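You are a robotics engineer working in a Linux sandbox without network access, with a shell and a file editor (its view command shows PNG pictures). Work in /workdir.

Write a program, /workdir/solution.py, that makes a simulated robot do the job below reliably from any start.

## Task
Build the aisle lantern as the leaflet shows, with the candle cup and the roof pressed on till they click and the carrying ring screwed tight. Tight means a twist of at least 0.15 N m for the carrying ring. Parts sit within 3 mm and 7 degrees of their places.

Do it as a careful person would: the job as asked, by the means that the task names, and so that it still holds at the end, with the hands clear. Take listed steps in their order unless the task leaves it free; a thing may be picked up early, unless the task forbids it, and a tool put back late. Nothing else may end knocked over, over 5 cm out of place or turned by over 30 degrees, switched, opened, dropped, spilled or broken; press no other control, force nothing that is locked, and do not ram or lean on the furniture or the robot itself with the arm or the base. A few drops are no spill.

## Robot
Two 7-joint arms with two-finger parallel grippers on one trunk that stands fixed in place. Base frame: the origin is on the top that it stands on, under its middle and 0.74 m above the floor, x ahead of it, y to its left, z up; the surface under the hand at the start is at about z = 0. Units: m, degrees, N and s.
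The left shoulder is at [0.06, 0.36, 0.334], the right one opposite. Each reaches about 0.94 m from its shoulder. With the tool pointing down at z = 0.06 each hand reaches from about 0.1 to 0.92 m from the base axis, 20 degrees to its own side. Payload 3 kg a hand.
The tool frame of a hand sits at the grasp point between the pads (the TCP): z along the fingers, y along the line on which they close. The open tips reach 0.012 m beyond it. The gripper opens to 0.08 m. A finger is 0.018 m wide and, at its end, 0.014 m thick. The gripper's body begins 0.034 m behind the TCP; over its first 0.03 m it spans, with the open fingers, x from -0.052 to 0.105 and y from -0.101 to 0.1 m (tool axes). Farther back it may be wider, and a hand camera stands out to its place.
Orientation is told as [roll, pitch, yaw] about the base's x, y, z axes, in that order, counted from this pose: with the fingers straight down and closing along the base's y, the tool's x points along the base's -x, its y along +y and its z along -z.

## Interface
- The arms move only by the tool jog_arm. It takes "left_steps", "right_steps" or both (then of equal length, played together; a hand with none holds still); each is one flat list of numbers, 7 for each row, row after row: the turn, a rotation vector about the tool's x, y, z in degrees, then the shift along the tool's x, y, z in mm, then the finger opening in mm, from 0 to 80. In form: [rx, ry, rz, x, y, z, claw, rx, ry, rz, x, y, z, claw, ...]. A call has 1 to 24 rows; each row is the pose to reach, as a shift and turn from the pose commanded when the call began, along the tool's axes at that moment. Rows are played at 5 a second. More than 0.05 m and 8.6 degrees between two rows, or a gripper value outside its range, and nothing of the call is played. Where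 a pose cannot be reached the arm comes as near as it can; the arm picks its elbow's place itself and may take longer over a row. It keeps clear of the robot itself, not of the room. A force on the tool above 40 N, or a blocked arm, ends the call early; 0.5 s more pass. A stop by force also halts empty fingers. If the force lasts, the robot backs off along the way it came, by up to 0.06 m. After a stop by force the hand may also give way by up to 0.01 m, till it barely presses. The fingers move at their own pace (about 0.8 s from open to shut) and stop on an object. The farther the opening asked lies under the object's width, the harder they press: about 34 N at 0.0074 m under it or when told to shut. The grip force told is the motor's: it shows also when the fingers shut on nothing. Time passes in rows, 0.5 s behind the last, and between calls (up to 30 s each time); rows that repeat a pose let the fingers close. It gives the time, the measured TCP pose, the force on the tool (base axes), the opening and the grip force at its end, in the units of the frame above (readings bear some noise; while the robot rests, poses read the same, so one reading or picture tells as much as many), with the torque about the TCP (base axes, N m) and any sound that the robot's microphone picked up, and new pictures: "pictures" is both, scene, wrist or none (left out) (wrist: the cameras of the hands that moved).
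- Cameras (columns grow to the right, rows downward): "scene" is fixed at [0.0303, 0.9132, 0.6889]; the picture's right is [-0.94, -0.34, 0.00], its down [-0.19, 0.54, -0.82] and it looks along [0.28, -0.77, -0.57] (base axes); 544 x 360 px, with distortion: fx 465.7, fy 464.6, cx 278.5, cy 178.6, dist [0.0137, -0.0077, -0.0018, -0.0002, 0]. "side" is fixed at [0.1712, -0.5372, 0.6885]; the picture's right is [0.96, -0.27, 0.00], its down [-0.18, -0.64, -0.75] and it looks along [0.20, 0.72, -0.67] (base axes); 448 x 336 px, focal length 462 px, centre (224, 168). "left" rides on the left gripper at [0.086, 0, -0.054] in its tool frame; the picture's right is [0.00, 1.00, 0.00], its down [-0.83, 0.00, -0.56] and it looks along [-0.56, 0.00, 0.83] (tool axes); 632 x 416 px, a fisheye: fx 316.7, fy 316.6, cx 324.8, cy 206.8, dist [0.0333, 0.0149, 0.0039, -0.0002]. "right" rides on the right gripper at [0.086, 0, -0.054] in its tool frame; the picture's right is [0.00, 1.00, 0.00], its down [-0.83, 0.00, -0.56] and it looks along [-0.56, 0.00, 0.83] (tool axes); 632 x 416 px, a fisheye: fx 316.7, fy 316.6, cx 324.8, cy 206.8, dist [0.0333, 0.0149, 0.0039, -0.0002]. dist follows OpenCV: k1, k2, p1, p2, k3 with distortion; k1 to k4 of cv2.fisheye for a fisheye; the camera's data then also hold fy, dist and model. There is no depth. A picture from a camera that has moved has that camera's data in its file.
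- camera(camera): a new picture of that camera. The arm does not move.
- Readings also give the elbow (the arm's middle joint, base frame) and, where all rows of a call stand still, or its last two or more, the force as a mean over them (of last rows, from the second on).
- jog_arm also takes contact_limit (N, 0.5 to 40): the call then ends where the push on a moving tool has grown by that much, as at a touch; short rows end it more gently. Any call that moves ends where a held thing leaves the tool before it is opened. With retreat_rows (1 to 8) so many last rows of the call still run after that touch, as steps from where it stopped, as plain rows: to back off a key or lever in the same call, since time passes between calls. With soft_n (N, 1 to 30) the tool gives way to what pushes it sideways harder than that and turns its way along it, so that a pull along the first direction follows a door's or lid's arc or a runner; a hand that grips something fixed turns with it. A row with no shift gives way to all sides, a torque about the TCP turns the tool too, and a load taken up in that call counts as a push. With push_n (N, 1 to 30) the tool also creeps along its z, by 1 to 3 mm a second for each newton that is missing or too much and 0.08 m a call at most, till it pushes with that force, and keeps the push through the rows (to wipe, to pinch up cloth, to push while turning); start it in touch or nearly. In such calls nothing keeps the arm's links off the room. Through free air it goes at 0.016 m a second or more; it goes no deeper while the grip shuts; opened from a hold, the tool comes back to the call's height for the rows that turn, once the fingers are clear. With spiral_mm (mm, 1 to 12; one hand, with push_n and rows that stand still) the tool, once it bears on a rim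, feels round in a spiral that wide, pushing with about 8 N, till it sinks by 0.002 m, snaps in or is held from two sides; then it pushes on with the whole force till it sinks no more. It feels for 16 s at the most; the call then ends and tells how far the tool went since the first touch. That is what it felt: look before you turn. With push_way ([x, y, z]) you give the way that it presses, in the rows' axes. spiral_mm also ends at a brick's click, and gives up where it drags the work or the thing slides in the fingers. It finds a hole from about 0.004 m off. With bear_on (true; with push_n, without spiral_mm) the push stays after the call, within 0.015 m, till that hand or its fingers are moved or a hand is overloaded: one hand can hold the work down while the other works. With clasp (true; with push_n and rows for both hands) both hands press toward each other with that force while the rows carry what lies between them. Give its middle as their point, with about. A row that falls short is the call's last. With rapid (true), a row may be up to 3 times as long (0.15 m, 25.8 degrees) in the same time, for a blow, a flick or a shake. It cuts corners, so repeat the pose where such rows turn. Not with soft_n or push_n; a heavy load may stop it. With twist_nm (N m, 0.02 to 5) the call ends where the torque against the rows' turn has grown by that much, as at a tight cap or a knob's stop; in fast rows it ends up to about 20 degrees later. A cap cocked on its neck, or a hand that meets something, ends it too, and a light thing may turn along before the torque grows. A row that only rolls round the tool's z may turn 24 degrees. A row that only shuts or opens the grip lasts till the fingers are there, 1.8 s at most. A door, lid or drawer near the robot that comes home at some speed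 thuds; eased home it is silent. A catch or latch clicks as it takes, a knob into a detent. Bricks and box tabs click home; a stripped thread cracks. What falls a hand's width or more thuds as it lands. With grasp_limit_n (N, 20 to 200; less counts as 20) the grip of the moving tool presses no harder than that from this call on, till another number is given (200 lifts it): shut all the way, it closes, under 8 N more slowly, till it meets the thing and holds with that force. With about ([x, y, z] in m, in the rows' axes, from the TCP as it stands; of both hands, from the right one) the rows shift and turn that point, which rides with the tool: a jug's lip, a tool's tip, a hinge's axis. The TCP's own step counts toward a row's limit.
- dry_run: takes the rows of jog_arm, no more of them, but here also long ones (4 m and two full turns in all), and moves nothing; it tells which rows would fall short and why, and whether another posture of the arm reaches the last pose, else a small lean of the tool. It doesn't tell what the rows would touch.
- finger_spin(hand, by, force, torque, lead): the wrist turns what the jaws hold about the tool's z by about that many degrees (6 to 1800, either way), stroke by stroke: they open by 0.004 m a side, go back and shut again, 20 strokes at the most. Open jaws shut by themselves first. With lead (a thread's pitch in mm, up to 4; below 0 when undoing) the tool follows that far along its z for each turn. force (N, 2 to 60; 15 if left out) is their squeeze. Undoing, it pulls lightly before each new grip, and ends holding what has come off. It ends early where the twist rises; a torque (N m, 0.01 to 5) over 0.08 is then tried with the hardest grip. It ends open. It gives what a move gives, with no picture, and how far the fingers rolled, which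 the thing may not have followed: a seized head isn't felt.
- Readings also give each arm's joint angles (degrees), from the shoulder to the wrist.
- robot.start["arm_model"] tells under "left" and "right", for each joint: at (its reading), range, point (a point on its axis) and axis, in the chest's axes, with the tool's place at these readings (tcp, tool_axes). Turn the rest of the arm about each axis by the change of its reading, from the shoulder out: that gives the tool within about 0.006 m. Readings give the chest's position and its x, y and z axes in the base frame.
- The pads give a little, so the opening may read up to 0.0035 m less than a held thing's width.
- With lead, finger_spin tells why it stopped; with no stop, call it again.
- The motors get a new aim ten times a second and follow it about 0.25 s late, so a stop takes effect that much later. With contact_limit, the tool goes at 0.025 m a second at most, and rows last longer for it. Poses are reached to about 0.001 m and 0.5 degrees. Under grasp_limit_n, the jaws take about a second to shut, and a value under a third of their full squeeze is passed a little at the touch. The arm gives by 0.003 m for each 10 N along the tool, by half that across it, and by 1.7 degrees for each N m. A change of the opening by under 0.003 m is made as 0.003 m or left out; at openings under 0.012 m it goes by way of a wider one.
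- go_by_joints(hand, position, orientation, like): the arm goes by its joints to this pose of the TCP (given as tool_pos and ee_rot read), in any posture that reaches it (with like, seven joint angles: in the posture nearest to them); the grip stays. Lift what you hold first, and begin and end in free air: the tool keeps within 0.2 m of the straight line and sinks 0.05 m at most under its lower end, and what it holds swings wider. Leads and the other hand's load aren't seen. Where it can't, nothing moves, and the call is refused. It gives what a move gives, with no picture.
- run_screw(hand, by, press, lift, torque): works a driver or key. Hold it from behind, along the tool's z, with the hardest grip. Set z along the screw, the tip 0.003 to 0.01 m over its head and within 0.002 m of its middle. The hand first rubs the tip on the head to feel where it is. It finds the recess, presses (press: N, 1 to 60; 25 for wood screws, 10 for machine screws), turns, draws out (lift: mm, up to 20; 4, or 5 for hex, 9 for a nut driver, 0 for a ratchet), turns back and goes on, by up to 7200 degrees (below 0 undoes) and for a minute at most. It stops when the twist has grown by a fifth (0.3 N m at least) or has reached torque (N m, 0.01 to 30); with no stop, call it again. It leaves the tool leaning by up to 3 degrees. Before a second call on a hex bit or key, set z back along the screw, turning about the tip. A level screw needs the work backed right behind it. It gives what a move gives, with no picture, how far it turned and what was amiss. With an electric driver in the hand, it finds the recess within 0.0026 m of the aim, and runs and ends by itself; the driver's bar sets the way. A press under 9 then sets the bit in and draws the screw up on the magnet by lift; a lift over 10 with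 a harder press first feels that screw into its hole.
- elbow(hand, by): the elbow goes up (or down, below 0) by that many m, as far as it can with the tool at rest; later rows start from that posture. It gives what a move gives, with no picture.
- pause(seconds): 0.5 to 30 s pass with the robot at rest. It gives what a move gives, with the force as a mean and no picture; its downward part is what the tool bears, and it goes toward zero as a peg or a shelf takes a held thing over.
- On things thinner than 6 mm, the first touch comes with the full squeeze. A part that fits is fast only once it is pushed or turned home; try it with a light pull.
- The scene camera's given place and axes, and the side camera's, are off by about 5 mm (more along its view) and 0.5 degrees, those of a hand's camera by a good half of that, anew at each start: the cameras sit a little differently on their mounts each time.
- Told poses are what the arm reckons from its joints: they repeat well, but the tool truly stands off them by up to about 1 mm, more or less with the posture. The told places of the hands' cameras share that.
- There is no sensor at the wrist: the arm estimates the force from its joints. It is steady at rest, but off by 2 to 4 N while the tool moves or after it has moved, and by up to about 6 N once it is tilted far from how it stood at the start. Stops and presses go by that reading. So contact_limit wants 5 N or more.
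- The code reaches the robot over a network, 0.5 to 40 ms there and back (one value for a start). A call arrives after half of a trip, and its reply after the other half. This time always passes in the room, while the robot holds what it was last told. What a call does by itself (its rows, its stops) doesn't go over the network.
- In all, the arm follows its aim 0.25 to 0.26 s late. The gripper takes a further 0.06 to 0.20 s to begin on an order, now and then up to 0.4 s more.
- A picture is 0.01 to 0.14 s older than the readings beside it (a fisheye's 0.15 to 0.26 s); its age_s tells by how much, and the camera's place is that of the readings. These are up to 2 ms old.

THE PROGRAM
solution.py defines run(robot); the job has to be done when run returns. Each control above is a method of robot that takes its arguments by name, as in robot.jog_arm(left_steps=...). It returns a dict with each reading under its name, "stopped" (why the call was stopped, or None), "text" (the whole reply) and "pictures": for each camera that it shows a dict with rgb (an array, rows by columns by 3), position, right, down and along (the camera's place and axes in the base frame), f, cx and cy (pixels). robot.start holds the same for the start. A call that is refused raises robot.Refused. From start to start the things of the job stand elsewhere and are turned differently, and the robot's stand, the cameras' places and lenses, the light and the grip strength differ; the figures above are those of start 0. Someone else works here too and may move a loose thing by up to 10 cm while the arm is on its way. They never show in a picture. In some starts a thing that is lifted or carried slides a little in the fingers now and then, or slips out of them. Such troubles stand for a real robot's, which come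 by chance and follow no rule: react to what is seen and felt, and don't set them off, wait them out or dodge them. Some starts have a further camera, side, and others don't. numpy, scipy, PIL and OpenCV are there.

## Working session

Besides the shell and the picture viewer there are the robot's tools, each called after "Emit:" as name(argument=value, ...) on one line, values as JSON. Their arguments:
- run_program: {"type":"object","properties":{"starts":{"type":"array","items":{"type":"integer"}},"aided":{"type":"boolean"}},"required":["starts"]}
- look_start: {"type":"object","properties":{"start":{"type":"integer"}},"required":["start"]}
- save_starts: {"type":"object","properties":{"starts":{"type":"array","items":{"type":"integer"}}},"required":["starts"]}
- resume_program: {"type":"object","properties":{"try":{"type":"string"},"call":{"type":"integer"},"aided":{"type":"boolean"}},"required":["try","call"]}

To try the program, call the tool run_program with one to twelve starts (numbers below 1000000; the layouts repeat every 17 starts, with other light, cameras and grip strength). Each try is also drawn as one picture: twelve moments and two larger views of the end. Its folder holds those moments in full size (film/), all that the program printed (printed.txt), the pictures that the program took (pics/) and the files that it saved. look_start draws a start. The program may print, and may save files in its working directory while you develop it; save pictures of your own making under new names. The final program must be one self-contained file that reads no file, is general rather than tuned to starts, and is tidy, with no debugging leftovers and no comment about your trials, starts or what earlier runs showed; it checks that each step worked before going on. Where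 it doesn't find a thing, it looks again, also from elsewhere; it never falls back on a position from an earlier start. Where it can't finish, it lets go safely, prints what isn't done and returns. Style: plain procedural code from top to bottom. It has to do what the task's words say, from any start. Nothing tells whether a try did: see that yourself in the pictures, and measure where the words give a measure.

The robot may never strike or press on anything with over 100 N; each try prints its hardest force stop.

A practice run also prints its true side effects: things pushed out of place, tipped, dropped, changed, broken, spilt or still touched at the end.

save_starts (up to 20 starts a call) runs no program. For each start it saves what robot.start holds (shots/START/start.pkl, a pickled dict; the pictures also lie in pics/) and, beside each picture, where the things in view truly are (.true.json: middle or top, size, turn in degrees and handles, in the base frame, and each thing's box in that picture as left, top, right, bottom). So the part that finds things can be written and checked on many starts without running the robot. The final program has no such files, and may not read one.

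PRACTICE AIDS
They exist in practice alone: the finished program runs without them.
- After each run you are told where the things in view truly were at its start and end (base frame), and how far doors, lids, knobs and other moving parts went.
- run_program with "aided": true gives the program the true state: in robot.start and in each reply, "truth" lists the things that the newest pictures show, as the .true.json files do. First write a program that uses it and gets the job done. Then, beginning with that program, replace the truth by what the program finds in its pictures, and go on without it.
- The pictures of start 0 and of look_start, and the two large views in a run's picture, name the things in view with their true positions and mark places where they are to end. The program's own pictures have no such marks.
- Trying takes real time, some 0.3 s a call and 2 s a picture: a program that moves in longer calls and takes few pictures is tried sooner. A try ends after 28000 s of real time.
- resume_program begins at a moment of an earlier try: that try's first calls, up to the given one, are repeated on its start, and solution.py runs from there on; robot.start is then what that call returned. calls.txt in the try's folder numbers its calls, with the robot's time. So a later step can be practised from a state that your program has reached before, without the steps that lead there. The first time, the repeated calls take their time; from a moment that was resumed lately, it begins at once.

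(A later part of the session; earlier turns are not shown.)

```bash
cd /workdir; cat src/p3*.py
```

```text
# ---------------------------------------------------------------- pictures


def read_view(picture):
    """A picture with its camera's pose and lens."""
    camera = shift(*picture["position"])
    axes = np.column_stack([picture["right"], picture["down"], picture["along"]])
    camera[:3, :3] = Rotation.from_matrix(axes).as_matrix()
    rgb = cv2.GaussianBlur(picture["rgb"][:, :, :3].astype(np.float32) / 255, (0, 0), 0.7)
    return SimpleNamespace(
        camera=camera, lab=cv2.cvtColor(rgb, cv2.COLOR_RGB2Lab), centre=np.array([picture["cx"], picture["cy"]]),
        focal=np.array([picture["f"], picture.get("fy", picture["f"])]), fisheye=picture.get("model") == "fisheye",
        dist=np.array(picture.get("dist", np.zeros(5)), float))


def fisheye_radius(view, angle):
    k, square = view.dist, angle * angle
    return angle * (1 + square * (k[0] + square * (k[1] + square * (k[2] + square * k[3]))))


def pixels_of(view, points):
    """Where points of the base frame appear in a picture."""
    x, y, z = np.moveaxis((points - view.camera[:3, 3]) @ view.camera[:3, :3], -1, 0)
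    off = np.hypot(x, y) + 1e-12
    if view.fisheye:
        radius = fisheye_radius(view, np.minimum(np.arctan2(off, z), 1.6))
    else:
        slope = np.minimum(off / np.maximum(z, 1e-6), 1.5)
        radius = slope * (1 + slope ** 2 * (view.dist[0] + slope ** 2 * view.dist[1]))
    return np.stack([x, y], axis=-1) * (radius / off)[..., None] * view.focal + view.centre


def inside(view, pixels, margin=2):
    height, width = view.lab.shape[:2]
    return np.all((pixels >= margin) & (pixels <= [width - 1 - margin, height - 1 - margin]), axis=-1)


def sampled(image, pixels):
    """The image's values at pixels of any array shape."""
    flat = pixels.reshape(-1, 2).astype(np.float32)
    padded = np.pad(flat, ((0, 1024 - len(flat) % 1024), (0, 0))).reshape(-1, 1024, 2)
    values = cv2.remap(image, padded, None, cv2.INTER_LINEAR, borderMode=cv2.BORDER_REPLICATE)
    return values.reshape(-1, *image.shape[2:])[:len(flat)].reshape(*pixels.shape[:-1], *image.shape[2:])


def table_colour(lab):
    hue = np.degrees(np.arctan2(lab[..., 2], lab[..., 1]))
    return (np.hypot(lab[..., 1], lab[..., 2]) > 0.22 * (lab[..., 0] + 16)) & (hue > -15) & (hue < 36)


def find_table(views):
    """The edges (normal, -offset) of the table top, and the plane (normal, offset) of the wall over its far edge."""
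    ground = np.dstack(np.meshgrid(np.arange(-0.3, 1.2, 0.005), np.arange(-1, 1.2, 0.005), [0.0]))
    seen = np.zeros(ground.shape[:2], bool)
    for view in views:
        pixels = pixels_of(view, ground)
        steep = np.linalg.norm(ground - view.camera[:3, 3], axis=2) < 3 * view.camera[2, 3]
        seen |= ndimage.binary_opening(table_colour(sampled(view.lab, pixels)) & inside(view, pixels) & steep,
                                       iterations=3)
    labels = ndimage.label(seen)[0]
    table = ground[labels == np.argmax(np.bincount(labels[seen]))]
    normals = np.array([turn("z", angle)[:3, 0] for angle in np.arange(-65, 30, 0.5)])
    offsets = np.percentile(table @ normals.T, 99.8, axis=0)
    best = np.argmax(np.sum(table @ normals.T > offsets - 0.02, axis=0))
    return ConvexHull(table[:, :2]).equations, np.r_[normals[best], offsets[best] + 0.003]


# ---------------------------------------------------------------- finding things by colour


def ramp(values, low, high):
    return np.clip((values - low) / (high - low), 0, 1)


def table_behind(view, table, blockers):
    """A mask of the pixels of a fisheye picture that have the table behind them and no blocker in front."""
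    height, width = view.lab.shape[:2]
    flat = (np.dstack(np.meshgrid(np.arange(1.5, width, 4), np.arange(1.5, height, 4))) - view.centre) / view.focal
    angles = np.linspace(0, 1.6, 100)
    angle = np.interp(np.linalg.norm(flat, axis=2), fisheye_radius(view, angles), angles)[..., None]
    rays = np.dstack([unit(flat) * np.sin(angle), np.cos(angle)]).reshape(-1, 3) @ view.camera[:3, :3].T
    ground = view.camera[:3, 3] + rays * view.camera[2, 3] / np.maximum(-rays[:, 2:], 1e-3)
    mask = np.all(ground[:, :2] @ table[:, :2].T + table[:, 2] < 0, axis=1) & unhidden(view, ground, blockers)
    mask = cv2.resize(np.float32(mask.reshape(flat.shape[:2])), (width, height))
    return np.pad(mask[1:-1, 1:-1], 1)


def colour_maps(view, counts):
    """For each colour a picture of two channels: how much a pixel has that colour, and how much it counts."""
    light, red, yellow = np.moveaxis(view.lab, 2, 0)
    chroma, hue = np.hypot(red, yellow) / (light + 16), np.degrees(np.arctan2(yellow, red))
    bare = table_colour(view.lab)
    paler = (light + 16) / (np.median(light[bare]) + 16 if bare.any() else 60)
    yellowish, glare = ramp(hue, 36, 50), ramp(light, 85, 93) * ramp(chroma, 0.3, 0.16)
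    maps = {"white": (ramp(chroma - 0.1 * yellowish, 0.2, 0.12) * ramp(light, 25, 40), counts),
            "yellow": (yellowish * ramp(hue, 125, 110) * ramp(chroma, 0.16, 0.3), counts * (1 - 0.9 * glare)),
            "pink": (ramp(paler, 1, 1.4) * ramp(red - 0.8 * np.abs(yellow), -2, 2), counts)}
    return {colour: np.float32(np.dstack([values * weights, weights])) for colour, (values, weights) in maps.items()}


def colour_shares(views, form, poses, count, gap):
    """For each pose, how much of the thing's colour lies on its faces, and how much that far beyond its outline."""
    # An upright face of the candle has the colour of the table, so only those that look up tell where it is.
    telling = (form.colour != "pink") | (form.faces[:, 3:] @ poses[0, 2, :3] > 0.6)
    faces, edges = form.faces[telling][:count], form.outline[:count]
    halo = edges[:, :3] + gap * unit(edges[:, 6:9] + edges[:, 9:])
    sums = np.tile([0.02, 0.06], (2, len(poses), 1))
    for view in views:
        rays = view.camera[:3, 3] - poses[:, :3, 3]
        near = (unit(rays)[:, 2] > 0.5) & inside(view, pixels_of(view, poses[:, :3, 3]), -100)
        if not near.any():
            continue
        eyes = np.einsum("na,nab->nb", rays[near], poses[near, :3, :3])
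        front, first, second = (eyes @ rows[:, k:k + 3].T > np.sum(rows[:, :3] * rows[:, k:k + 3], axis=1)
                                for rows, k in ((faces, 3), (edges, 6), (edges, 9)))
        for total, points, shown in zip(sums, (faces[:, :3], halo), (front, first != second)):
            placed = points @ poses[near, :3, :3].transpose(0, 2, 1) + poses[near, None, :3, 3]
            values = np.einsum("nk,nkc->nc", shown, sampled(view.maps[form.colour], pixels_of(view, placed)))
            total[near] += values / (shown.sum(axis=1)[:, None] + 0.1) * unit(rays[near])[:, 2:] ** 4
    return sums[:, :, 0] / sums[:, :, 1]


def likeness(views, form, poses, count=300, gap=0.005):
    return np.subtract(*colour_shares(views, form, poses, count, gap))


def search(views, form, rests, middle, reach, taken):
    """The three likeliest poses of a thing that lies as in one of the rests, but moved to within reach of the
    middle. It is not sought near the taken points."""
    size = np.min(form.high[:2] - form.low[:2])
    spacing = max(size / 8, 0.007)
    centre = (form.low + form.high) / 2
    places = grid_of(middle, reach, spacing)
    places = places[cKDTree(taken[:, :2]).query(places)[0] > size / 3]
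    turns = np.array([shift(*-carried(rest, centre)[:2]) @ rest for rest in rests])
    poses = np.repeat(turns[None], len(places), axis=0)
    poses[:, :, :2, 3] += places[:, None]
    poses = poses[np.argsort(-colour_shares(views, form, poses[:, 0], 16, spacing)[0])[:800]].reshape(-1, 4, 4)
    for samples in (32, 200):
        poses = poses[np.argsort(-likeness(views, form, poses, samples, spacing))[:400]]
    found = []
    while len(poses) and len(found) < 3:
        best = poses[0]
        poses = poses[np.linalg.norm(poses[:, :2, 3] - best[:2, 3], axis=1) > 0.6 * size]
        for step in (spacing / 2, spacing / 4, 0.002, 0.001):
            pivot = shift(*carried(best, centre))
            nearby = np.array([pivot @ shift(x, y) @ turn("z", angle) @ inverse(pivot) @ best
                               for x, y in itertools.product((-step, 0, step), repeat=2)
                               for angle in ([0, -700 * step, 700 * step] if len(rests) > 1 else [0])])
            best = nearby[np.argmax(likeness(views, form, nearby, gap=max(1.5 * step, 0.005)))]
        found.append(best)
    return found


def grid_of(middle, reach, step):
    offsets = [np.arange(-half, half + step / 2, step) for half in np.broadcast_to(reach, 2)]
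    return np.dstack(np.meshgrid(*offsets)).reshape(-1, 2) + middle


# ---------------------------------------------------------------- fitting shapes to edges

CHANNEL_WEIGHTS = np.array([1, 1.5, 1.5], np.float32)


def unhidden(view, points, blockers):
    """Which points the camera sees past the blockers, each a (shape, pose)."""
    free = np.ones(len(points), bool)
    for form, pose in blockers:
        if len(form.quads) == 0:
            continue
        back = inverse(pose)
        eye = carried(back, view.camera[:3, 3])
        rays = carried(back, points) - eye
        middle = (form.low + form.high) / 2 - eye
        close = np.linalg.norm(np.cross(unit(rays), middle), axis=1) < np.linalg.norm(form.high - form.low) / 2
        depths = np.sum((form.quads[:, 0] - eye) * form.normals, axis=1)
        front = depths < 0
        if not (close.any() and front.any()):
            continue
        quads = form.quads[front] - eye
        hit = rays[close] @ form.normals[front].T < depths[front] - 1e-4
        for corner in range(4):
            hit &= rays[close] @ np.cross(quads[:, corner], quads[:, corner - 1]).T >= -1e-14
        free[close] &= ~hit.any(axis=1)
    return free


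def seen_edges(view, form, pose, blockers=(), most=600):
    """Indices of the edge samples that show in the view."""
    rays = form.edges[:, :3] - carried(inverse(pose), view.camera[:3, 3])
    first, second = (np.sum(rays * form.edges[:, k:k + 3], axis=1) < 0 for k in (6, 9))
    sharp = np.sum(form.edges[:, 6:9] * form.edges[:, 9:], axis=1) < 0.83
    across = np.abs(np.sum(unit(rays) * form.edges[:, 3:6], axis=1)) < 0.97
    index = np.flatnonzero(((first != second) | (first & sharp)) & across)
    index = index[np.unique(np.linspace(0, len(index) - 1, min(most, len(index))).astype(int))]
    points = carried(pose, form.edges[index, :3])
    return index[inside(view, pixels_of(view, points), 4) & unhidden(view, points, [(form, pose), *blockers])]


def edge_pixels(view, edges, pose):
    """The pixels of edge samples, and the directions across the edges there."""
    pixels = pixels_of(view, carried(pose, edges[:, :3]))
    along = unit(pixels_of(view, carried(pose, edges[:, :3] + 1e-4 * edges[:, 3:6])) - pixels)
    return pixels, along[:, ::-1] * [1, -1]


def edge_offsets(view, pixels, across, reach):
    """How far across from each pixel the likeliest edge lies, and how clear it is (0 to 1)."""
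    steps = np.arange(-np.ceil(reach) - 1, np.ceil(reach) + 1.1, 0.5)
    along = across[:, ::-1] * [1, -1]
    places = pixels[:, None] + steps[:, None] * across[:, None]
    profile = sum(sampled(view.lab, places + side * along[:, None]) for side in (-1, 0, 1)) / 3 * CHANNEL_WEIGHTS
    slope = np.linalg.norm(profile[:, 2:] - profile[:, :-2], axis=2)
    before, here, after = slope[:, :-2], slope[:, 1:-1], slope[:, 2:]
    clear = here ** 2 / (here ** 2 + 9)
    merit = ((here >= before) & (here > after)) * np.sqrt(here) * clear * np.exp(-(steps[2:-2] / reach) ** 2 * 2)
    best = np.arange(len(pixels)), np.argmax(merit, axis=1)
    fraction = (before - after)[best] / np.minimum((before - 2 * here + after)[best], -1e-6) / 2
    return steps[2:-2][best[1]] + np.clip(fraction, -0.5, 0.5) / 2, clear[best] * (merit[best] > 0)


def pixel_pull(view, points, across):
    """How many pixels across its edge each point moves per metre along each base axis."""
    here = pixels_of(view, points)
    return np.column_stack([np.sum((pixels_of(view, points + 1e-5 * axis) - here) * across, axis=1)
                            for axis in np.eye(3)]) / 1e-5


def fit(view, form, pose, about, spread, blockers=(), reaches=(6, 4, 3, 2, 2, 2)):
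    """Moves a shape until its edges lie on those in the picture. Spread tells how far it may shift along and
    turn (radians) round the axes of the pose `about`. Returns the pose and the share of edges that match."""
    rest = inverse(about) @ pose
    step = np.zeros(6)
    match = 0.0
    for reach in reaches:
        frame = nudged(about, step)
        edges = form.edges[seen_edges(view, form, frame @ rest, blockers)]
        if len(edges) < 12:
            return pose, 0.0
        pixels, across = edge_pixels(view, edges, frame @ rest)
        offsets, clear = edge_offsets(view, pixels, across, reach)
        pull = pixel_pull(view, carried(frame @ rest, edges[:, :3]), across) @ frame[:3, :3]
        effect = np.hstack([pull, np.cross(carried(rest, edges[:, :3]), pull)])
        change = np.zeros(6)
        for _ in range(4):
            weights = clear / (1 + ((offsets - effect @ change) / (0.3 * reach)) ** 2) ** 2
            change = np.linalg.solve(effect.T * weights @ effect + np.diag(1 / np.square(spread)),
                                     effect.T * weights @ offsets - step / np.square(spread))
        step += change
        match = np.mean(clear * np.exp(-((offsets - effect @ change) / 1.2) ** 2)) * min(1, len(edges) / 40)
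    return nudged(about, step) @ rest, match


def best_fit(view, form, guesses, about, spread, blockers):
    """The pose and match of the best fit from several first guesses."""
    return max((fit(view, form, guess, about, spread, blockers) for guess in guesses), key=lambda result: result[1])


def fit_on_table(view, form, pose, blockers, may_turn=True):
    """Fits a thing that rests on something level: it may only shift, and turn round the vertical."""
    about = shift(*carried(pose, (form.low + form.high) / 2))
    reach = np.clip(0.004 * view.focal[0] / distance(about, view.camera), 3, 9)
    spread = (0.01, 0.01, 1e-6, 1e-6, 1e-6, 0.2 if may_turn else 1e-6)
    return fit(view, form, pose, about, spread, blockers, (reach, reach, 4, 3, 2, 2))


def mount_by_fingers(view, width):
    """Where the camera truly sits on the hand, from where the finger pads show in its picture."""
    marks = finger_marks(width)
    slopes = np.sqrt(np.hypot(*np.gradient(view.lab[:, :, 0])))
    offsets = np.array([(x, y, z) for x, y in grid_of(np.zeros(2), 0.008, 0.0008) for z in np.arange(-0.02, 0.021, 0.0016)])
    points = carried(view.tool, marks.edges[::3, :3]) + (offsets @ view.camera[:3, :3].T)[:, None]
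    scores = sampled(ndimage.gaussian_filter(slopes, 1), pixels_of(view, points)).mean(axis=1)
    guesses = [shift(*view.camera[:3, :3] @ offset) @ view.tool for offset in offsets[np.argsort(-scores)[:5]]]
    tool, match = best_fit(view, marks, guesses, view.camera, [0.01] * 3 + [0.005] * 3, ())
    return inverse(tool) @ view.camera, match


def tilt_of_camera(views, things):
    """The small turn about the fingers that makes one hand's views agree on where the things stand."""
    sightings = []
    for view, name in itertools.product(views, ("frame", "roof", "hood", "cup", "candle")):
        if name in things and unit(view.camera[:3, 3] - things[name][:3, 3])[2] > 0.7:
            form = shape_of(name)
            pose, match = fit_on_table(view, form, things[name], view.blockers)
            if match > 0.45:
                sightings.append((name, view, carried(pose, (form.low + form.high) / 2)))

    def scatter(angles):
        places = {}
        for name, view, point in sightings:
            change = nudged(view.tool, np.r_[0, 0, 0, angles]) @ inverse(view.tool)
            eye, aim = carried(change, np.array([view.camera[:3, 3], point]))
            places.setdefault(name, []).append(eye + (aim - eye) * (point[2] - eye[2]) / (aim[2] - eye[2]))
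        return np.concatenate([angles / [16, 16, 2]] + [np.ravel(group - np.mean(group, axis=0)) for group in places.values()])

    return nudged(np.eye(4), np.r_[0, 0, 0, least_squares(scatter, np.zeros(3), loss="cauchy", f_scale=0.001, gtol=1e-14).x])
```

```bash
cd /workdir; cat src/p4*.py
```

```text
# ---------------------------------------------------------------- the arms and the room around them

# Boxes in the tool frame (mm): body, its thicker back, rear box, camera, flange and the knob on it.
HAND_BOXES = np.array([(-23, 23, -102, 102, -70, -34), (-32, 32, -102, 102, -126, -70), (-52, -23, -18, 18, -79, -41),
                       (23, 105, -16, 16, -92, -38), (-44, 44, -44, 44, -160, -100),
                       (-72, -20, -72, 72, -160, -100)]) / 1000
# Balls (x, y, z, radius) round the mast between the arms.
MAST = np.array([(0, 0, 0.02, 0.052), (0.033, 0, 0.09, 0.04), (-0.06, 0, 0.09, 0.04)]
                + [(-0.01, 0, z, 0.028) for z in np.arange(0.06, 1.2, 0.025)])


def read_arm(start, hand):
    """The arm's joints in the base frame, and balls (link, place, radius) that cover its links."""
    model = start["arm_model"][hand]
    chest, axes = np.array(start["chest position"]), np.array(start["chest axes"])
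    points, directions = np.array(model["point"]) @ axes + chest, unit(np.array(model["axis"]) @ axes)
    tool = np.eye(4)
    tool[:3, :3] = Rotation.from_matrix((np.array(model["tool_axes"]) @ axes).T).as_matrix()
    tool[:3, 3] = np.array(model["tcp"]) @ axes + chest
    shoulder, upper, elbow, wrist = points[1], points[2], points[3], points[5]
    forearm = directions[4] * np.sign(directions[4] @ (wrist - elbow))
    bulge = directions[5] * np.sign(directions[0, 2])  # One arm is the mirror image of the other.
    balls = [(0, (*shoulder[:2], z), 0.075) for z in (0.02, 0.08, 0.14, 0.2, 0.26)]
    balls += [(0, (*shoulder[:2], 0), 0.1)]
    balls += [(1, shoulder + side * 0.06 * directions[1], 0.072) for side in (-1, 0, 1)]
    balls += [(2, shoulder + part * (upper - shoulder), 0.068) for part in (0.25, 0.5, 0.75)]
    balls += [(3, elbow + side * 0.05 * directions[3], 0.066) for side in (-1, 1)]
    balls += [(4, wrist - back * forearm, 0.062) for back in (0.36, 0.29, 0.22)]
    balls += [(5, wrist - back * forearm + out * bulge, radius)
              for back, out, radius in ((0.15, 0.06, 0.045), (0.08, 0.075, 0.045), (0, 0.075, 0.056), (0, 0, 0.056))]
    balls += [(6, carried(tool, np.array([0, 0, -back])), 0.052) for back in (0.18, 0.24)]
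    balls += [(7, carried(tool, np.array(place)), radius) for place, radius in (
        ((0, 0, -0.11), 0.065), ((0, 0.065, -0.08), 0.055), ((0, -0.065, -0.08), 0.055), ((0.075, 0, -0.065), 0.04),
        ((0, 0.025, -0.015), 0.035), ((0, -0.025, -0.015), 0.035))]
    links, places, radii = (np.array(column) for column in zip(*balls))
    low, high = np.array(model["range"], float).T
    high[3] -= 4  # With the elbow folded all the way, the forearm meets the shoulder.
    return SimpleNamespace(at=np.array(model["at"]), low=low, high=high, points=points, axes=directions, tool=tool,
                           links=links, places=places, radii=radii)


def link_motions(arm, postures):
    """How each link has moved from where the arm's model shows it: postures x 8 x 4 x 4."""
    turns = np.radians(postures - arm.at)[:, :, None] * arm.axes
    steps = np.tile(np.eye(4), (len(postures), 8, 1, 1))
    steps[:, 1:, :3, :3] = Rotation.from_rotvec(turns.reshape(-1, 3)).as_matrix().reshape(-1, 7, 3, 3)
    steps[:, 1:, :3, 3] = arm.points - np.einsum("njab,jb->nja", steps[:, 1:, :3, :3], arm.points)
    for link in range(2, 8):
        steps[:, link] = steps[:, link - 1] @ steps[:, link]
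    return steps


def tool_poses(arm, postures):
    return link_motions(arm, postures)[:, 7] @ arm.tool


def ball_places(arm, motions):
    motions = motions[:, arm.links]
    return np.einsum("nkab,kb->nka", motions[..., :3, :3], arm.places) + motions[..., :3, 3]


def solve(arm, poses, postures):
    """Postures that reach the poses, found from the given ones, and whether they do."""
    for _ in range(40):
        motions = link_motions(arm, postures)
        tools = motions[:, 7] @ arm.tool
        spin = Rotation.from_matrix(poses[:, :3, :3] @ tools[:, :3, :3].transpose(0, 2, 1)).as_rotvec()
        error = np.hstack([poses[:, :3, 3] - tools[:, :3, 3], 0.3 * spin])
        size = np.linalg.norm(error, axis=1)
        if size.max() < 1e-4:
            break
        axes = np.einsum("njab,jb->nja", motions[:, :7, :3, :3], arm.axes)
        points = np.einsum("njab,jb->nja", motions[:, :7, :3, :3], arm.points) + motions[:, :7, :3, 3]
        effect = np.dstack([np.cross(axes, tools[:, None, :3, 3] - points), 0.3 * axes])
        error *= np.minimum(1, 0.1 / (size + 1e-9))[:, None]
        free = np.ones(postures.shape + (1,))
        for _ in range(2):
            gain = np.linalg.solve((effect * free).transpose(0, 2, 1) @ effect + 4e-4 * np.eye(6), error[:, :, None])
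            wanted = postures + np.degrees(effect * free @ gain)[:, :, 0]
            free[(wanted < arm.low + 3) | (wanted > arm.high - 3)] = 1e-3
        postures = np.clip(wanted, arm.low + 3, arm.high - 3)
    return postures, size < 1e-3


def plain_postures(arm, poses, swing=0):
    """Rough postures for the poses: the elbow up or swung aside, the wrist not flipped."""
    wrists = poses[:, :3, 3] - 0.21 * poses[:, :3, 2] - arm.points[1]
    side = np.sign(arm.axes[0, 2])
    far = np.clip((np.hypot(wrists[:, 0], wrists[:, 1]) - 0.3) / 0.45, 0, 1)[:, None]
    postures = (1 - far) * np.array([0, 0, 0, 155, 0, 25, 0]) + far * np.array([0, 50, 0, 65, 0, 65, 0])
    postures[:, 0] = side * (heading(wrists.T) - swing)
    postures[:, 2] = side * swing
    rest = tool_poses(arm, postures)[:, :3, :3].transpose(0, 2, 1) @ poses[:, :3, :3]
    roll = np.degrees(np.arctan2(rest[:, 1, 0] - rest[:, 0, 1], rest[:, 0, 0] + rest[:, 1, 1]))
    middle = (arm.low[6] + arm.high[6]) / 2
    postures[:, 6] = (roll * np.sign(arm.axes[6] @ arm.tool[:3, 2]) - middle + 180) % 360 - 180 + middle
    return np.clip(postures, arm.low + 3, arm.high - 3)


def strain(arm, postures):
    """Grows as joints come near their limits, the elbow straightens or swings aside, or the wrist twists."""
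    room = np.minimum(postures - arm.low, arm.high - postures)
    return (np.sum(np.maximum(0, 1 - room / [20, 20, 20, 14, 20, 20, 25]) ** 2, axis=-1)
            + np.maximum(0, (48 - postures[..., 3]) / 20) ** 2 + (postures[..., 4] / 120) ** 2
            + np.prod(np.sin(np.radians(postures[..., 1:3])), axis=-1) ** 2)


def tool_of(job, hand):
    return shift(*job.now[hand + "_tool_pos"]) @ turn("xyz", job.now[hand + "_ee_rot"]) @ DOWN


def posture_of(job, hand):
    return np.array(job.now[hand + "_joint angles"])


def load_box(load):
    """The box in the tool frame that a held thing fills."""
    points = carried(load.in_tool, shape_of(load.name).shell)
    return np.column_stack([points.min(axis=0), points.max(axis=0)]).ravel()


def surroundings(job, hand, skip=(), other_posture=None):
    """Balls (x, y, z, radius) for the things, the mast and the other arm. Without a posture for that arm,
    only the part counts that it cannot turn away."""
    held = [load.name for load in job.held.values()]
    shells = [carried(pose, shape_of(name).shell) for name, pose in job.things.items()
              if name not in held and name not in skip]
    other = job.arms[OTHER[hand]]
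    posture = posture_of(job, OTHER[hand]) if other_posture is None else other_posture
    balls = np.column_stack([ball_places(other, link_motions(other, posture[None]))[0], other.radii + 0.02])
    if other_posture is None:
        balls = balls[np.linalg.norm(balls[:, :2] - other.points[0, :2], axis=1) < 0.02]
        balls = balls[balls[:, 2] < other.points[1, 2] + 0.01]
    return np.vstack([np.column_stack([shell, np.zeros(len(shell))]) for shell in shells] + [MAST, balls])


def clearance(job, hand, postures, around, opening=0.08, load=None):
    """For each posture, the least gap between the arm, with what it holds, and everything else."""
    arm = job.arms[hand]
    half = opening / 2
    fingers = [(-0.01, 0.01, side * half, side * (half + width), back, front) for side in (-1, 1)
               for width, back, front in ((0.015, -0.007, 0.012), (0.021, -0.015, -0.007), (0.028, -0.034, -0.015))]
    boxes = np.vstack([HAND_BOXES, fingers] + ([] if load is None else [load])).reshape(-1, 3, 2)
    middles, halves = boxes.mean(axis=2), np.abs(np.diff(boxes, axis=2)[:, :, 0]) / 2
    signs = np.array(list(itertools.product((-1, 1), repeat=3)))
    corners = (middles[:, None] + halves[:, None] * signs).reshape(-1, 3)
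    motions = link_motions(arm, postures)
    outer, inner = (arm.links >= 3) & (arm.links <= 6), arm.links <= 2
    gaps = []
    for tool, balls in zip(motions[:, 7] @ arm.tool, ball_places(arm, motions)):
        own = np.column_stack([balls[inner], arm.radii[inner]])
        points = np.vstack([around, own])
        local = (points[:, :3] - tool[:3, 3]) @ tool[:3, :3]
        near = np.all(np.abs(local) < 0.2 + points[:, 3:], axis=1)
        beyond = np.maximum(np.abs(local[near, None] - middles) - halves, 0)
        placed = carried(tool, corners)
        gaps.append(min(
            np.min(np.linalg.norm(beyond, axis=2) - points[near, 3:], initial=0.1),
            np.min(cdist(balls[outer], around[:, :3]) - around[:, 3] - arm.radii[outer, None]),
            np.min(cdist(balls[arm.links == 6], own[:, :3]) - own[:, 3] - arm.radii[arm.links == 6, None]),
            np.min(job.wall[3] - balls[outer] @ job.wall[:3] - arm.radii[outer]),
            np.min(job.wall[3] - placed @ job.wall[:3]),
            np.min(balls[outer, 2] - arm.radii[outer]), np.min(placed[:8 * len(HAND_BOXES), 2])))
    return np.array(gaps)


# ---------------------------------------------------------------- moving


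def jog(job, hand, rows, **options):
    """Plays rows of (step, opening), with steps as difference() gives them. Returns False if it was stopped."""
    flat = [float(value) for step, opening in rows
            for value in (*np.degrees(step[3:]), *(step[:3] * 1000), opening * 1000)]
    job.now = job.robot.jog_arm(**{hand + "_steps": flat}, **options)
    job.opening[hand] = rows[-1][1]
    job.aim[hand] = nudged(job.aim[hand], rows[-1][0])
    if job.now["stopped"] or "push_n" in options or not arrived(job, hand, job.aim[hand]):
        job.aim[hand] = tool_of(job, hand)
    take_note(job)
    return not job.now["stopped"]


def arrived(job, hand, pose):
    error = difference(tool_of(job, hand), pose)
    return np.linalg.norm(error[:3]) < 0.003 and np.linalg.norm(error[3:]) < 0.02


def lose(job, name, how):
    """Breaks off the step so that a thing is sought anew."""
    if name in job.rack:
        job.rack.remove(name)
    job.fallen = name
    raise Trouble(f"the {name} {how}")


def take_note(job):
    """Notes whether a snap fit was heard to shut or to pop open. Raises Trouble if a hand has lost its load."""
    for sound in re.findall("snap|click|pop", " ".join(re.findall("heard:.*", job.now["text"]))):
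        job.clicked, job.popped = sound != "pop", sound == "pop"
    if "left the tool" in (job.now["stopped"] or ""):
        job.now = {**job.robot.pause(seconds=1.5), "stopped": job.now["stopped"]}
    for hand, load in list(job.held.items()):
        if job.now[hand + "_grip_width"] < min(0.004, load.width / 2):
            del job.held[hand]
            job.things[load.name] = tool_of(job, hand) @ load.in_tool
            lose(job, load.name, "slipped out of the fingers")


def pass_through(job, hand, poses, **options):
    """Takes the tool through some poses, a row for each. Returns False if it was stopped on the way."""
    return jog(job, hand, [(difference(job.aim[hand], pose), job.opening[hand]) for pose in poses], **options)


def move(job, hand, pose, speed=0.2, **options):
    """Takes the tool to a pose in a straight line. Returns False if it was stopped on the way."""
    first = job.aim[hand]
    step = difference(first, pose)
    count = int(max(np.linalg.norm(step[:3]) * 5 / speed, np.degrees(np.linalg.norm(step[3:])) / 7)) + 1
    poses = [nudged(first, step * part) for part in np.minimum(np.arange(1, count + 2) / count, 1)]
    for start in range(0, len(poses), 24):
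        rows = poses[start:start + 24]
        if not pass_through(job, hand, rows, **options) or distance(job.aim[hand], rows[-1]) > 0.008:
            return False
    return True


def move_freely(job, hand, pose, speed=0.2):
    """A straight move through free air that has to arrive."""
    if not any(move(job, hand, pose, speed) and arrived(job, hand, pose) for _ in range(2)):
        raise Trouble(f"the {hand} hand fell short of its aim")


def rise(job, hand, height):
    """Takes the tool straight up to that height, if it is lower."""
    tool = job.aim[hand]
    if tool[2, 3] < height - 0.003:
        move(job, hand, shift(z=height - tool[2, 3]) @ tool, 0.1)


def set_opening(job, hand, opening, **options):
    jog(job, hand, [(np.zeros(6), opening)], **options)


def swing(job, hand, posture, pose=None):
    """Goes by the joints to a posture, in stretches short enough to keep near the straight line."""
    arm = job.arms[hand]
    first = posture_of(job, hand)
    count = int(np.max(np.abs(posture - first) / [45, 45, 60, 60, 90, 90, 360])) + 1
    for stretch in range(1, count + 1):
        like = first + (posture - first) * stretch / count
        aim = pose if stretch == count and pose is not None else tool_poses(arm, like[None])[0]
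        angles = Rotation.from_matrix((aim @ DOWN)[:3, :3]).as_euler("xyz", degrees=True)
        try:
            job.now = job.robot.go_by_joints(hand=hand, position=aim[:3, 3].tolist(), orientation=angles.tolist(),
                                             like=like.tolist())
        except job.robot.Refused as refusal:
            raise NoWay(f"the {hand} arm has no way there: {refusal}") from None
        job.aim[hand] = aim if arrived(job, hand, aim) else tool_of(job, hand)
        take_note(job)
        if job.now["stopped"]:
            raise Trouble(f"the {hand} arm was stopped on its way")


def find_way(job, hand, goal):
    """Postures to pass through so that the arm keeps clear of everything, or None."""
    arm = job.arms[hand]
    ends = np.array([posture_of(job, hand), goal])
    around = surroundings(job, hand, other_posture=posture_of(job, OTHER[hand]))
    load = load_box(job.held[hand]) if hand in job.held else None
    opening = job.now[hand + "_grip_width"]
    lifted = np.array([shift(z=rise) @ pose for rise in (0.06, 0.14, 0.24) for pose in tool_poses(arm, ends)])
    above, reached = solve(arm, lifted, np.tile(ends, (3, 1)))
    folded = [np.r_[end[0] + end[2], bend, 0, elbow, 0, wrist, end[6]] for end in (*ends, ends.mean(axis=0))
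              for bend, elbow, wrist in ((-25, 135, 70), (-30, 110, 100), (-20, 70, 130))]
    stops = np.vstack([ends, above[reached], folded])
    scatter = np.random.default_rng(0).normal(size=(6, *stops.shape)) * [25, 10, 10, 15, 15, 20, 25]
    strays = np.clip(stops + scatter, arm.low + 5, arm.high - 5).reshape(-1, 7)
    stops = np.vstack([stops, strays[clearance(job, hand, strays, around, opening, load) > 0.02]])
    end_gaps = clearance(job, hand, ends, around, opening, load)
    costs = cdist(stops * [1, 1, 1, 0.8, 0.4, 0.4, 0.2], stops * [1, 1, 1, 0.8, 0.4, 0.4, 0.2]) + 15
    checked = np.zeros(costs.shape, bool)
    for trial in itertools.count():
        # Stretches are checked only once they lie on the cheapest way; a narrow gap makes them dearer.
        toward_goal = dijkstra(np.where(checked | (trial < 600), costs, np.inf), indices=1, return_predecessors=True)[1]
        if toward_goal[0] < 0:
            return None
        way = [0]
        while way[-1] != 1:
            way.append(toward_goal[way[-1]])
        unchecked = [(a, b) for a, b in zip(way, way[1:]) if not checked[a, b]]
        if not unchecked:
            return stops[way[1:]]
        a, b = unchecked[trial % len(unchecked)]
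        path = np.linspace(stops[a], stops[b], int(costs[a, b] / 3) + 2)
        travelled = cdist(tool_poses(arm, path)[:, :3, 3], tool_poses(arm, ends)[:, :3, 3])
        gaps = clearance(job, hand, path, around, opening, load)
        gap = np.min(gaps[gaps < np.min(end_gaps - 0.004 + 0.15 * travelled, axis=1)], initial=0.05)
        costs[a, b] = costs[b, a] = costs[a, b] + 4 / gap - 80 if gap > 0.01 else np.inf
        checked[a, b] = checked[b, a] = True


def follow(job, hand, posture, pose=None):
    """Takes the arm to a posture. One that it does not get to stays on the list of those to avoid."""
    job.failed[hand].append(posture)
    way = find_way(job, hand, posture)
    if way is None:
        raise NoWay(f"no clear way for the {hand} arm")
    for stop in way[:-1]:
        swing(job, hand, stop)
    swing(job, hand, way[-1], pose)
    job.failed[hand].pop()


def failures_near(job, hand, postures):
    """For each posture, how often the arm has failed in one like it; with the wrist rolled elsewhere, that counts half."""
    return sum((np.abs(postures - failed)[:, :joints].max(axis=1) < 25) / 2 for failed in job.failed[hand] for joints in (6, 7))


def park(job, hand, others_postures):
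    """Stands the arm up over its shoulder, turned so that it is clear of the other arm in those postures."""
    now = posture_of(job, hand)
    postures = np.array([(angle, -15, 0, 45, 0, 150, now[6]) for angle in range(-90, 91, 15)], float)
    gaps = clearance(job, hand, postures, surroundings(job, hand))
    for index, posture in enumerate(postures):
        around = surroundings(job, OTHER[hand], job.things, posture)
        gaps[index] = min(gaps[index], clearance(job, OTHER[hand], others_postures, around).min())
    effort = np.abs(postures[:, 0] - now[0]) / 20000 + 0.02 * failures_near(job, hand, postures)
    goal = postures[np.argmax(np.minimum(gaps, 0.05) - effort)]
    if np.max(np.abs(goal - now)) > 10:
        follow(job, hand, goal)


def travel(job, hand, pose, postures):
    """Takes the tool to a pose in the first of the postures, with the other arm clear of them all."""
    park(job, OTHER[hand], np.vstack([postures, posture_of(job, hand)]))
    follow(job, hand, postures[0], pose)


def postures_for(job, hand, poses):
    """For each swing of the elbow and each pose, a posture that reaches it and its strain (infinite if none does)."""
    arm = job.arms[hand]
    swings = np.array([0, 50, -50] + [90, -90] * job.cramped)
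    postures, reached = solve(arm, np.tile(poses, (len(swings), 1, 1)),
                              np.vstack([plain_postures(arm, poses, angle) for angle in swings]))
    costs = np.where(reached, strain(arm, postures), np.inf).reshape(len(swings), -1)
    return postures.reshape(len(swings), -1, 7), costs + np.abs(swings)[:, None] / 200


def easiest_postures(job, hand, poses):
    postures, costs = postures_for(job, hand, poses)
    best = np.argmin(costs, axis=0), np.arange(len(poses))
    return postures[best], costs[best]
```

```bash
cd /workdir; cat src/p5*.py
```

```text
# ---------------------------------------------------------------- keeping track of the things

STATIONS = {"left": (0.36, 0.27, 0.36), "right": (0.33, -0.13, 0.36)}
PANES = ["pane 1", "pane 2", "pane 3", "pane 4"]


def group_of(job, name):
    """The things that move along with this one."""
    return next((group for group in (job.lantern, job.rack) if name in group), [name])


def vacant(job, holder, places):
    """The poses of those places in the block or the frame in which no pane stands."""
    panes = [job.things[name] for name in group_of(job, holder) if name in PANES]
    poses = [job.things[holder] @ place for place in places]
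    return [pose for pose in poses if all(distance(pose, pane) > 0.03 for pane in panes)]


def relocate(job, name, pose):
    change = pose @ inverse(job.things[name])
    for member in group_of(job, name):
        job.things[member] = change @ job.things[member]


def standing(job, but=()):
    """The shapes and poses of the things that are not in a hand."""
    held = [load.name for load in job.held.values()]
    return [(shape_of(name), pose) for name, pose in job.things.items() if name not in held and name not in but]


def footprints(job, but):
    """Points of the table that other things and the robot stand on."""
    feet = [grid_of(arm.points[0, :2], 0.05, 0.02) for arm in job.arms.values()] + [grid_of(np.zeros(2), 0.03, 0.02)]
    return np.vstack(feet + [carried(pose, form.shell)[:, :2] for form, pose in standing(job, but)])


def measure_load(view, load):
    """Finds how a held thing sits between the fingers now; it may have slid or swung in them."""
    form = shape_of(load.name)
    spread = (0.002, 0.0004, 0.002, 0.01, 0.04, 0.01)
    pose, match = fit(view, form, view.tool @ load.in_tool, view.tool, spread, view.blockers)
    if match < 0.45:
        for x, z, pitch in itertools.product((0, -0.004, 0.004), (0, 0.004, 0.008), (0, -3, 3, -7, 7)):
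            guess = view.tool @ shift(x, 0, z) @ turn("y", pitch) @ load.in_tool
            other, other_match = fit(view, form, guess, view.tool, spread, view.blockers)
            if other_match > match + 0.03:
                pose, match = other, other_match
    if match > 0.2:
        load.in_tool = inverse(view.tool) @ pose
    return match


def measure_pane(view, load):
    """A held pane shows only its edge, so it is the two ends of that edge which tell how it sits."""
    pose = fit(view, SHAPES["pane"], view.tool @ load.in_tool, view.tool, (1e-6, 0.0005, 1e-6, 0.005, 1e-6, 0.005),
               view.blockers)[0]
    side = np.sign(carried(inverse(pose), view.camera[:3, 3])[0])
    ends = np.array([(0.0485, 0, 0), (0.0485, 0, 0.123), (0.0415, 0, 0.123)]) * [side, 1, 1]
    marks = pixels_of(view, carried(pose, ends))
    rows = np.arange(marks[0, 1] - 40, marks[2, 1] + 40, 0.1)
    line = np.column_stack([np.polyval(np.polyfit(marks[:, 1], marks[:, 0], 1), rows), rows])
    before, after = (sampled(view.lab, line + (0, offset)) for offset in (-1, 1))
    beyond = sampled(view.lab, line - (0, 3))
    pale = np.hypot(beyond[:, 1], beyond[:, 2]) < 0.2 * (beyond[:, 0] + 16)
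    change = np.linalg.norm((after - before) * CHANNEL_WEIGHTS, axis=1)
    paired = np.minimum(change, 2 * np.interp(rows + marks[2, 1] - marks[1, 1], rows, ndimage.maximum_filter(change, 60)))
    merits = np.array([(after - before)[:, 1:] @ (0.5, 1) * pale, change + paired])
    merits *= np.exp(-((rows - marks[:2, 1:]) / 25) ** 2)
    found, clear = rows[np.argmax(merits, axis=1)], merits.max(axis=1) > 5

    def moved(step):
        return shift(step[0], 0, step[1]) @ turn("y", step[2])

    def misfit(step):
        ends_seen = pixels_of(view, carried(view.tool @ moved(step) @ inverse(view.tool) @ pose, ends[:2]))
        return np.r_[(ends_seen[:, 1] - found) * clear * 2, step / (0.001, 0.001, 0.7)]

    load.in_tool = moved(least_squares(misfit, np.zeros(3), x_scale=(0.001, 0.001, 1)).x) @ inverse(view.tool) @ pose


def take_view(job, hand):
    """A picture from the camera of a hand at rest."""
    job.now = job.robot.pause(seconds=0.5)
    take_note(job)
    view = read_view(job.robot.camera(camera=hand)["pictures"][hand])
    view.hand, view.tool = hand, tool_of(job, hand)
    view.camera = view.tool @ job.mounts[hand]
    view.blockers = [(hand_shape(job.now[hand + "_grip_width"]), view.tool)]
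    if hand in job.held:
        load = job.held[hand]
        (measure_pane if kind_of(load.name) == "pane" else measure_load)(view, load)
        view.blockers.append((shape_of(load.name), view.tool @ load.in_tool))
    view.maps = colour_maps(view, table_behind(view, job.table, view.blockers))
    return view


def wick_shows(view, candle):
    """Up to 1 if the wick shows on a lying candle, down to -1 if it plainly does not, 0 if the view cannot tell."""
    wick = np.array([(0, 0, z) for z in np.arange(0.051, 0.0551, 0.001)])
    pixels, across = edge_pixels(view, np.hstack([wick, unit(wick)]), candle)
    seen = inside(view, pixels, 10) & unhidden(view, carried(candle, wick), view.blockers + [(SHAPES["candle"], candle)])
    scale = view.focal[0] / distance(candle, view.camera)
    steps = np.arange(-0.006, 0.0061, 0.0005) * scale
    redness = sampled(view.lab, pixels[:, None] + steps[:, None] * across[:, None]).mean(axis=0) @ (-0.3, 1, 0)
    ridge = np.max(np.minimum(redness[:-12], redness[12:]) - redness[6:-6])
    return np.clip(ridge * 1000 / min(scale, 2500) - 1, -1, 1) * seen.mean() ** 2 * min(scale / 2000, 1)


def wick_up(views, candle, last):
    """The pose of a lying candle, turned end for end if its wick is at the other end."""
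    return max(candle, candle @ shift(z=0.0492) @ turn("x", 180),
               key=lambda pose: sum(wick_shows(view, pose) for view in views) + 0.2 * pose[:3, 2] @ last[:3, 2])


def identify(job, views, name, rests, middle, reach):
    """The pose at which the thing best explains colours and edges in the views, or None if it does so nowhere."""
    form, last = shape_of(name), job.things.get(name)
    group = group_of(job, name)
    if last is None:
        riders = [("pane", slot) for slot in SLOTS if name == "block"]
    else:
        riders = [(rider, inverse(last) @ job.things[rider]) for rider in group if rider != name]
    same_colour = [(rider, pose) for rider, pose in riders if shape_of(rider).colour == form.colour]
    whole = joined([(name, np.eye(4))] + same_colour) if same_colour else form
    guesses = [(0, guess) for turns in rests for guess in search(views, whole, turns, middle, reach, footprints(job, group))]
    best, best_score = None, 0
    for bonus, guess in ([] if last is None else [(0.05, last)]) + guesses:
        view = max(views, key=lambda view: likeness([view], whole, guess[None])[0] / distance(guess, view.camera))
        blockers = view.blockers + standing(job, group) + [(shape_of(rider), guess @ pose) for rider, pose in riders]
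        pose, match = fit_on_table(view, form, guess, blockers, kind_of(name) in PERIODS or lies(guess))
        score = match + likeness(views, whole, pose[None])[0]
        if (score > 0.75 or bonus and match > 0.36) and score + bonus > best_score:
            best, best_score = pose, score + bonus
    return wick_up(views, best, last) if name == "candle" and best is not None and lean(best) > 80 else best


def rests_of(job, name):
    """The poses in which a thing may be met on the table, in lists of those that lean alike."""
    headings = [turn("z", angle) for angle in range(0, 360, 30)]
    if name == "ring":
        return [[turned @ rest for rest in RING_RESTS for turned in headings]]
    tipped = [[turned @ shift(z=0.018 * np.sin(np.radians(tilt))) @ turn("y", tilt) for turned in headings]
              for tilt in TIPPED.get(name, ()) if name in job.dropped]
    return [[turn("z", angle) for angle in range(0, PERIODS.get(name, 1), 15)]] + tipped


def locate(job, views, name):
    """Looks for a thing round the place where it was last. Returns whether it was found."""
    last = job.things[name]
    middle = carried(last, (shape_of(name).low + shape_of(name).high) / 2)[:2]
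    rests = rests_of(job, name)
    if name in ("frame", "roof", "block"):
        rests = [[turn("z", angle) @ last for angle in (0, -12, 12, -24, 24, -36, 36)]]
    pose = identify(job, views, name, rests, middle, 0.12)
    if pose is not None:
        relocate(job, name, pose)
    return pose is not None


def discover(job, views, name):
    """Looks for a thing all over the table. Returns whether it was found."""
    pose = identify(job, views, name, rests_of(job, name), (0.38, 0.05), (0.38, 0.6))
    if pose is not None:
        job.things[name] = pose
    return pose is not None


def look_round(job, hand, place):
    """Up to four views from a place over the table, with the wrist rolled on by a quarter turn each time."""
    arm = job.arms[hand]
    postures, costs = easiest_postures(job, hand, (shift(*place) @ DOWN)[None])
    postures = np.repeat(postures, 4, axis=0)
    postures[:, 6] = (arm.low[6] + arm.high[6]) / 2 + np.array([-135, -45, 45, 135])
    views = []
    for index in range(4 if np.isfinite(costs[0]) else 0):
        with suppress(NoWay):
            travel(job, hand, None, np.roll(postures, -index, axis=0))
            views.append(take_view(job, hand))
    return views


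def set_mount(job, hand, mount, views):
    job.mounts[hand] = mount
    for view in views:
        view.camera = view.tool @ mount
        view.maps = colour_maps(view, table_behind(view, job.table, view.blockers))


def first_survey(job):
    """Finds the table and every thing on it, and how the cameras sit on the hands."""
    views = {hand: look_round(job, hand, STATIONS[hand]) for hand in HANDS}
    if not all(views.values()):
        raise Trouble("the hands cannot get over the table")
    everything = views["left"] + views["right"]
    job.table, job.wall = find_table(everything)
    for hand in HANDS:
        mounts = [mount_by_fingers(view, job.now[hand + "_grip_width"]) for view in views[hand][:2]]
        set_mount(job, hand, max(mounts, key=lambda result: result[1])[0], views[hand])
    names = [name for name in SHAPES if name != "pane"]
    missing = [name for name in names if not discover(job, everything, name)]
    for hand in HANDS:
        set_mount(job, hand, tilt_of_camera(views[hand], job.things) @ job.mounts[hand], views[hand])
    for hand, place in (("right", (0.42, 0.1, 0.33)), ("left", (0.42, 0.4, 0.36)), ("right", (0.42, -0.32, 0.33))):
        if missing:
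            everything += look_round(job, hand, place)
            missing = [name for name in missing if not discover(job, everything, name)]
    if set(missing) - {"leaflet"}:
        raise Trouble("cannot find the " + ", the ".join(missing))
    job.rack += PANES
    job.things.update({pane: job.things["block"] @ slot for pane, slot in zip(PANES, SLOTS)})


def outlooks(job, name):
    """Yields more and more views: from over the place where a thing was last, then from all over the table."""
    places = grid_of((0.38, 0.05), (0.14, 0.36), 0.02)
    places = places[cdist(places, [arm.points[0, :2] for arm in job.arms.values()]).min(axis=1) > 0.31]
    nearest = places[np.argmin(np.linalg.norm(places - job.things[name][:2, 3], axis=1))]
    first, second = HANDS if nearest[1] > 0.05 else HANDS[::-1]
    views = []
    for hand, place in ((first, (*nearest, 0.33)), (second, STATIONS[second]), (first, STATIONS[first]),
                        ("right", (0.42, 0.1, 0.36))):
        views = views + look_round(job, hand, place)
        if views:
            yield views


def find_again(job, name):
    """Looks from several places for a thing that is not where it was."""
    for views in outlooks(job, name):
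        if locate(job, views, name) or (len(views) > 4 and group_of(job, name) == [name] and discover(job, views, name)):
            return
    raise Trouble(f"cannot find the {name}")


def sight_pane(job, views, name, guess):
    """How well a pane at about that pose explains the views, and its pose with the slide along its foot measured."""
    form, others = SHAPES["pane"], standing(job, [name])
    sightings = [(0, 0, 100)]
    for view in views:
        pose, match = best_fit(view, form, [guess @ turn("x", tilt) for tilt in (0, -2, 2)], guess,
                               (0.004, 0.0005, 0.0005, 0.015, 0.005, 0.005), view.blockers + others)
        sightings.append((match + likeness([view], form, pose[None], gap=0.004)[0], difference(guess, pose)[0],
                          len(seen_edges(view, form, guess, view.blockers + others))))
    sightings = np.array(sightings)
    score, slide = np.average(sightings[:, :2], axis=0, weights=sightings[:, 2])
    return score, guess @ shift(slide)


def find_pane(job, name):
    """Finds a fallen pane in a free slot, leaning from there on its neighbour, or in a free groove."""
    for views in outlooks(job, name):
        locate(job, views, "block")
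        slots = vacant(job, "block", SLOTS)
        guesses = [(job.rack, slot) for slot in slots]
        guesses += [(job.rack, slot @ shift(z=0.021) @ turn("x", -27 * side)) for slot in slots for side in (-1, 1)
                    if any(distance(slot @ shift(0, 0.048 * side), job.things[pane]) < 0.02 for pane in job.rack[1:])]
        guesses += [(job.lantern, groove) for groove in vacant(job, "frame", GROOVES)]
        score, pose, group = max(((*sight_pane(job, views, name, guess), group) for group, guess in guesses),
                                 key=lambda sighting: sighting[0])
        if score > 0.6:
            job.things[name] = pose
            group.append(name)
            return
    raise Trouble(f"cannot find the {name}")
```

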